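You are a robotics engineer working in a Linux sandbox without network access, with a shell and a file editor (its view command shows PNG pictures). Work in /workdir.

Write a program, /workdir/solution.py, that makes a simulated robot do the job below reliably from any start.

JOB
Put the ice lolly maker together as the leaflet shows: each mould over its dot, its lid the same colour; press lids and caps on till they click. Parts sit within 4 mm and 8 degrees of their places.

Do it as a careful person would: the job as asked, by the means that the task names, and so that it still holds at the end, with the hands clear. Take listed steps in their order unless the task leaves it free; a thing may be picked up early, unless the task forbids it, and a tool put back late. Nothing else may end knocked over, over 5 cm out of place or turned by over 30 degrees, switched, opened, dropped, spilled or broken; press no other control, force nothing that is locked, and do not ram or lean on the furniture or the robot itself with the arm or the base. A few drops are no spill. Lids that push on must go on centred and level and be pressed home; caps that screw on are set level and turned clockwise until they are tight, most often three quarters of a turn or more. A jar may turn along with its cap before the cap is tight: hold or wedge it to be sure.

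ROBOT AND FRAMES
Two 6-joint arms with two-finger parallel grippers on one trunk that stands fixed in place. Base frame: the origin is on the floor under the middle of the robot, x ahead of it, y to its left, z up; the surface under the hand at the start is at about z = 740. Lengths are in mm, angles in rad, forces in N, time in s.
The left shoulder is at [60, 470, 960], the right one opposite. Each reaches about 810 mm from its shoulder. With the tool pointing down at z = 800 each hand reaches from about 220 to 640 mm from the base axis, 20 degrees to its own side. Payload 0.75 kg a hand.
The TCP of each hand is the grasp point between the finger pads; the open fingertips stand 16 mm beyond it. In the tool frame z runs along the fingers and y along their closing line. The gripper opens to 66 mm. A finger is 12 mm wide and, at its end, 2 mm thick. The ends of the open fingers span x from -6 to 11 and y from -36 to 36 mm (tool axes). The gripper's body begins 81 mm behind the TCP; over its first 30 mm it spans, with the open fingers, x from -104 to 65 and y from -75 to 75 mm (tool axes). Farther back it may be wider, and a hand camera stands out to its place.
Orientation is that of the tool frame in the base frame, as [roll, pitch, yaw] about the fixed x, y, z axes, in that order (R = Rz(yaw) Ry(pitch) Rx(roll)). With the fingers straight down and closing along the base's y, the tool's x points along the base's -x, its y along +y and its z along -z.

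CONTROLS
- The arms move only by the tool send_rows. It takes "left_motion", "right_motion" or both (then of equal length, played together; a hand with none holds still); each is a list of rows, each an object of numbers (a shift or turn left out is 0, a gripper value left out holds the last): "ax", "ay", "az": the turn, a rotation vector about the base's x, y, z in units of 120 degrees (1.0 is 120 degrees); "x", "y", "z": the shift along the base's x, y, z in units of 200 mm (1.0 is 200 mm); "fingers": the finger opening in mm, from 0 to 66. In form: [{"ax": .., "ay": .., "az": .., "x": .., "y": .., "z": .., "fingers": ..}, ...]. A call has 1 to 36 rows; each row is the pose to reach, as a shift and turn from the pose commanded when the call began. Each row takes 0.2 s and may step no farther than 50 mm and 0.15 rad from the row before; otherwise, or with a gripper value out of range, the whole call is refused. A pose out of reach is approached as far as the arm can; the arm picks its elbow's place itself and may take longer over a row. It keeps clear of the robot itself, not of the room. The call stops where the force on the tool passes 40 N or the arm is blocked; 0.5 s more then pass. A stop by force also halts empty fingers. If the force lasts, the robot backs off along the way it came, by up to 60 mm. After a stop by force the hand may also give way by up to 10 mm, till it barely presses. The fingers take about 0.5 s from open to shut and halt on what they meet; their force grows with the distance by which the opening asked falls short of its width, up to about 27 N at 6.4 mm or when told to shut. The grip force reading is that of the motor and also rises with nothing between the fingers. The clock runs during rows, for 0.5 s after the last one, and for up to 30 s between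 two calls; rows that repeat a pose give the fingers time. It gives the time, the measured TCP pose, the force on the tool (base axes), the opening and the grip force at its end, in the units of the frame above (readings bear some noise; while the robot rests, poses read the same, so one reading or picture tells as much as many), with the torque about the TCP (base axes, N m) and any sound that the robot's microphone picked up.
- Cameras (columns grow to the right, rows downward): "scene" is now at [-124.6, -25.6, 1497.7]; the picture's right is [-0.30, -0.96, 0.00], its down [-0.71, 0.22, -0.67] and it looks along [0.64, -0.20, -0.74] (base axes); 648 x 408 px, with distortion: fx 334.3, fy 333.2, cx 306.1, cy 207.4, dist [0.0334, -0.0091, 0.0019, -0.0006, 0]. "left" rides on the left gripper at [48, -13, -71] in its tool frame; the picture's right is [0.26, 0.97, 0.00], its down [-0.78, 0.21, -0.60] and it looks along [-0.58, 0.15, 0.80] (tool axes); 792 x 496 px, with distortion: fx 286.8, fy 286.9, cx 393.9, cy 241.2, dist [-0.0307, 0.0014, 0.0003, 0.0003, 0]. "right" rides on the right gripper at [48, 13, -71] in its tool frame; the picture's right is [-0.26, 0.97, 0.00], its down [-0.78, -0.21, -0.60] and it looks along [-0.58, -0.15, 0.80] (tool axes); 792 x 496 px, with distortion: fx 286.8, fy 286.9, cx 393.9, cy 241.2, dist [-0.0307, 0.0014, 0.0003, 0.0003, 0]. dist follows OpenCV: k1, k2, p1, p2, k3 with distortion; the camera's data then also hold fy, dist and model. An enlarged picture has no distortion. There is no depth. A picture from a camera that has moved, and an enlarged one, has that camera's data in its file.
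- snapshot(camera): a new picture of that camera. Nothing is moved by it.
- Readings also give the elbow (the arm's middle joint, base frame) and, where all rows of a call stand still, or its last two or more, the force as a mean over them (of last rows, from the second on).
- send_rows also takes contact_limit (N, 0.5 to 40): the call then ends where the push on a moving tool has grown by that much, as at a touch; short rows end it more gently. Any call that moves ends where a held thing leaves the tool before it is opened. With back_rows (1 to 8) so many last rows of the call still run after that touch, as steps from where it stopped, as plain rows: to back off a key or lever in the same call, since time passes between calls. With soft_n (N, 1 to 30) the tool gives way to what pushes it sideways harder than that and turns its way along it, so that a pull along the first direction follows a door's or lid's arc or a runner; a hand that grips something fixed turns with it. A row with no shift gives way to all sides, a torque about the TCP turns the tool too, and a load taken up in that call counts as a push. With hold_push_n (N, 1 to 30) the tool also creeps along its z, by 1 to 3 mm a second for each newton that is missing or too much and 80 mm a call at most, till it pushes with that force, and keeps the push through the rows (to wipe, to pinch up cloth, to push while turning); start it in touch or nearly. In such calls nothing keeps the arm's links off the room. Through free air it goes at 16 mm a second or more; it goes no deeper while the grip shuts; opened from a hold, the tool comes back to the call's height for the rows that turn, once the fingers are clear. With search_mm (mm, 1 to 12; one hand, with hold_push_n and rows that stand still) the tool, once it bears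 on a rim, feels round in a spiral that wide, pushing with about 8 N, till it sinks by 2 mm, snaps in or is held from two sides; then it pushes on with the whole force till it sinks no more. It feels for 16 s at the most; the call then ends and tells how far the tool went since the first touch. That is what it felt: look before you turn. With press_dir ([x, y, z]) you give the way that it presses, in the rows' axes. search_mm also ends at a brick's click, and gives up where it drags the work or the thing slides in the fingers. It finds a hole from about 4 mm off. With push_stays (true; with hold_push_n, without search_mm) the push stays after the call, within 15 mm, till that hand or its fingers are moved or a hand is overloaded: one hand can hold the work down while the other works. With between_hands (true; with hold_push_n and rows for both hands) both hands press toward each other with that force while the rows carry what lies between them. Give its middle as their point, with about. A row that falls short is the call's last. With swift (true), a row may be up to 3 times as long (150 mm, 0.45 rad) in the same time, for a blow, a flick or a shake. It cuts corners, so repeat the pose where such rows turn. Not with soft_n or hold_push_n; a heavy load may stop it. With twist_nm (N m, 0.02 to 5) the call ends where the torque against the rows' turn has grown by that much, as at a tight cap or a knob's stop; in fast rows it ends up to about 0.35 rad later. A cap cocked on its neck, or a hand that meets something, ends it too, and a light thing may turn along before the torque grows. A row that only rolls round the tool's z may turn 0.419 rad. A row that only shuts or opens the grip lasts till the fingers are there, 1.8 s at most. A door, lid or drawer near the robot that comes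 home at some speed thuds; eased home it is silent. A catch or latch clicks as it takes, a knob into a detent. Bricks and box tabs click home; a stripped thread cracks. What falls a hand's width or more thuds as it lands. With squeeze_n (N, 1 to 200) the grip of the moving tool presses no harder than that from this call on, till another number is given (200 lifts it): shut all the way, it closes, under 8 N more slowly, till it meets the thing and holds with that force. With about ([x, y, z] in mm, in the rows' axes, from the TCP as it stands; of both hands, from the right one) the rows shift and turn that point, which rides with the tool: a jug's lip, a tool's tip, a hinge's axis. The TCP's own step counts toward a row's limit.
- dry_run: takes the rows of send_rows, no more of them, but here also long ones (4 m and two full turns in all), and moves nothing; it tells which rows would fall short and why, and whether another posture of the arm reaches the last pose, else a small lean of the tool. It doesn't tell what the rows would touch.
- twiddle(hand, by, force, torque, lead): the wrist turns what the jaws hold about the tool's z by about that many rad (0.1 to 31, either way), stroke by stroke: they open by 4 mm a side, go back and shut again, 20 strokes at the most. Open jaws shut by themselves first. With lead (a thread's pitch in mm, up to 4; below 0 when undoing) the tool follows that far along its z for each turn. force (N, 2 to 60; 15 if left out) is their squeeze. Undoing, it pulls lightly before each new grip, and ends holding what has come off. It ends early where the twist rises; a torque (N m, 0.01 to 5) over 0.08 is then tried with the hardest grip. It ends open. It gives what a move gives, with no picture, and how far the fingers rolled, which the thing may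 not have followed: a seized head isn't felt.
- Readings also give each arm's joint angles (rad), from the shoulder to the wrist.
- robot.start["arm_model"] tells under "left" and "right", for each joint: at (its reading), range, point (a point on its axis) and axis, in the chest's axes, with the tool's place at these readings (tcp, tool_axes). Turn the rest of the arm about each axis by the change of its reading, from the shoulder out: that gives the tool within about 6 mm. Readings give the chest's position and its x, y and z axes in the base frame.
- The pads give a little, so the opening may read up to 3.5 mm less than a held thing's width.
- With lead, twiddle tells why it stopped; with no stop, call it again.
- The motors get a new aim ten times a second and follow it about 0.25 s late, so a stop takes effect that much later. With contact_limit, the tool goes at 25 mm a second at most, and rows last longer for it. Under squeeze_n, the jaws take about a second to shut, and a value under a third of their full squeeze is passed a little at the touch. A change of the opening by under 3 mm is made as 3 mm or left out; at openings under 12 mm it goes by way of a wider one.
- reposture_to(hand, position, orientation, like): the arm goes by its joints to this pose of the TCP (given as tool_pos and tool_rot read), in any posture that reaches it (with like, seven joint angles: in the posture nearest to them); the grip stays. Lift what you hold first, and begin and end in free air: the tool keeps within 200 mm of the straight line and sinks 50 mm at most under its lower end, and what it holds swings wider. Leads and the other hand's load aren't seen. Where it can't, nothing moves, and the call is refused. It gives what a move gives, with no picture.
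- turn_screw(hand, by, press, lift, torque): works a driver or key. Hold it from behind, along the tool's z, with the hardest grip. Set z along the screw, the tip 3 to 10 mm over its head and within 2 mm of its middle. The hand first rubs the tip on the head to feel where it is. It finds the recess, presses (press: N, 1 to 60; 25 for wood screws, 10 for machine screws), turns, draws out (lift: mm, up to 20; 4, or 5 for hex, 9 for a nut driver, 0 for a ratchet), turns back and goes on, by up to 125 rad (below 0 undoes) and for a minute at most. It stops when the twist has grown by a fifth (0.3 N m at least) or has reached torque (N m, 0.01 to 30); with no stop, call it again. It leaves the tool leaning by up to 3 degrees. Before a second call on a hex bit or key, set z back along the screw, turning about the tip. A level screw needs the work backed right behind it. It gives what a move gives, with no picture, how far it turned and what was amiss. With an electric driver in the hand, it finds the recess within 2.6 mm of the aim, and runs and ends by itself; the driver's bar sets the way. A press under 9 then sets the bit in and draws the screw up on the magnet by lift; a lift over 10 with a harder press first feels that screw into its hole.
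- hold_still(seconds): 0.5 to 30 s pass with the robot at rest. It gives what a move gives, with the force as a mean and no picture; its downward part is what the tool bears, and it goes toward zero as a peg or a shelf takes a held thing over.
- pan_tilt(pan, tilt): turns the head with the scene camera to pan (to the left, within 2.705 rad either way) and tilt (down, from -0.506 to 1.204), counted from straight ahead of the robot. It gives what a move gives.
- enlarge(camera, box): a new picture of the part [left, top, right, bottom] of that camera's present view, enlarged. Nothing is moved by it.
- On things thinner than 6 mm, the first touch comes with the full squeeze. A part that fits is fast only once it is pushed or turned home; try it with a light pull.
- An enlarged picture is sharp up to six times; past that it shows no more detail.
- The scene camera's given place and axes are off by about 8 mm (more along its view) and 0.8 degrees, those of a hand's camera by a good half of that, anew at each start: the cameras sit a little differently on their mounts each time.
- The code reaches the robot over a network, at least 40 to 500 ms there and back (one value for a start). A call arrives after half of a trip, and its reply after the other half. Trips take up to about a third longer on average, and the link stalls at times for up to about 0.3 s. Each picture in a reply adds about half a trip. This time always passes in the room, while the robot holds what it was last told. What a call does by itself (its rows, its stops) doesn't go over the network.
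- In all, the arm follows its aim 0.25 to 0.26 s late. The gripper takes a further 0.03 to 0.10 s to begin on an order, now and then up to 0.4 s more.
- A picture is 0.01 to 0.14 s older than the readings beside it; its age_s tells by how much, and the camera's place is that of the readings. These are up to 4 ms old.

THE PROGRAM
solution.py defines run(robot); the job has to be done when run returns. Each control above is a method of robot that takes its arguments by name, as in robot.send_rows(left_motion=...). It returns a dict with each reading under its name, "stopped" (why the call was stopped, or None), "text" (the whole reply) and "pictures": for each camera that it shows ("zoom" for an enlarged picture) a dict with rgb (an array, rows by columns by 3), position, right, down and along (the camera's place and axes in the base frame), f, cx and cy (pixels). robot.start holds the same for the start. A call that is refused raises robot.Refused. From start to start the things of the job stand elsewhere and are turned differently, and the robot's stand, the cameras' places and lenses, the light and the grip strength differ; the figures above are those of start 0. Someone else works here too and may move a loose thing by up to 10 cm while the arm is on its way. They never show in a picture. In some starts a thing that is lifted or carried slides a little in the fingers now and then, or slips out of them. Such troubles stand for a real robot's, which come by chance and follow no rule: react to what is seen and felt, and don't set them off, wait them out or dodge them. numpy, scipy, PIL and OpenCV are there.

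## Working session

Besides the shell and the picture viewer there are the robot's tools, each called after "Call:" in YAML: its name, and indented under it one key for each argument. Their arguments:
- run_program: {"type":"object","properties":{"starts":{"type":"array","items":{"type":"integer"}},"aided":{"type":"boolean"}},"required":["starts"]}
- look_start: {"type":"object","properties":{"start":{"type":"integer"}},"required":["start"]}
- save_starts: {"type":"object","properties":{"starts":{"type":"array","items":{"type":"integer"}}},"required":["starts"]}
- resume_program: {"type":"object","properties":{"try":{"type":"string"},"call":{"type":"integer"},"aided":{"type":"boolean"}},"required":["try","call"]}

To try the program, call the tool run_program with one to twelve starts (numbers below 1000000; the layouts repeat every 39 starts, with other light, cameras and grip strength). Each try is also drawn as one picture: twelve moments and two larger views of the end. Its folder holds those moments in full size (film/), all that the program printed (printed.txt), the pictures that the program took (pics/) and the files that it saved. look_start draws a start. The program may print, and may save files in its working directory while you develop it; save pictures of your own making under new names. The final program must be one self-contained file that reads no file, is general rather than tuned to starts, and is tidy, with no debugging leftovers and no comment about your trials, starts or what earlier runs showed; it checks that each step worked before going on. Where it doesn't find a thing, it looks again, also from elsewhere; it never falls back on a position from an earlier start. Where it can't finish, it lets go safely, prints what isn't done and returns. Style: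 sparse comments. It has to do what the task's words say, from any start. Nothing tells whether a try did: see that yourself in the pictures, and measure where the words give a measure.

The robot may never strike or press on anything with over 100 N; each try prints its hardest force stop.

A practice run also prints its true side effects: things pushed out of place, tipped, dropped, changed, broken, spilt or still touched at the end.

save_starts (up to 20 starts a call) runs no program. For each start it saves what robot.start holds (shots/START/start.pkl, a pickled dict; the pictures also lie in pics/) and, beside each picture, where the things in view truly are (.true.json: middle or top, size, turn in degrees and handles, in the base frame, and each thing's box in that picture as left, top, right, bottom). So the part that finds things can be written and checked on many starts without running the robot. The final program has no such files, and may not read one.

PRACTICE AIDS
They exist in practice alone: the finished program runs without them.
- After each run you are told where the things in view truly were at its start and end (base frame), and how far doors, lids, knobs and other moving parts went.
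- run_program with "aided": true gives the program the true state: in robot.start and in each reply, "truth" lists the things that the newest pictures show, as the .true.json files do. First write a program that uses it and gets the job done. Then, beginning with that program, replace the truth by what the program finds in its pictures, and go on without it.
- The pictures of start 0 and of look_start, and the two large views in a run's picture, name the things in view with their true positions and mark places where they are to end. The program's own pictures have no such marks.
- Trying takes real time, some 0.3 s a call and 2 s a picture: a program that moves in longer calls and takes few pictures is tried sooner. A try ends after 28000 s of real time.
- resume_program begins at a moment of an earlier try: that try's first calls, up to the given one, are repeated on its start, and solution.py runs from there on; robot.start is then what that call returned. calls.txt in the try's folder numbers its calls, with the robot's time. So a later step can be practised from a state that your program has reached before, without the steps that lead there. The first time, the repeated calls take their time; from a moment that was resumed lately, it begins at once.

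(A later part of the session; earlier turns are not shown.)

View /workdir/v/b.png

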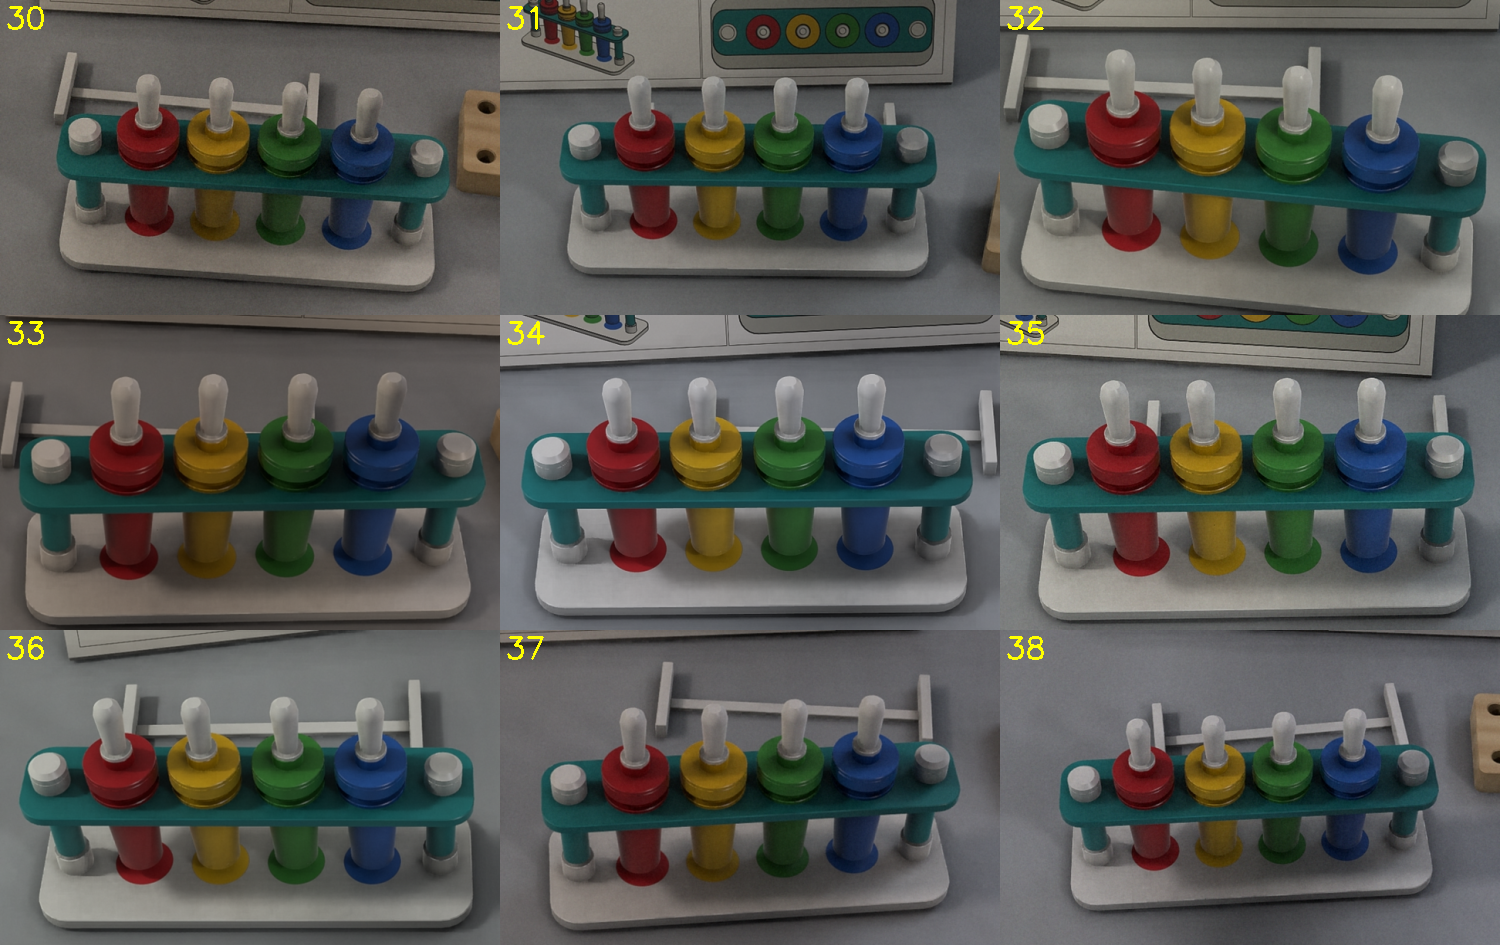

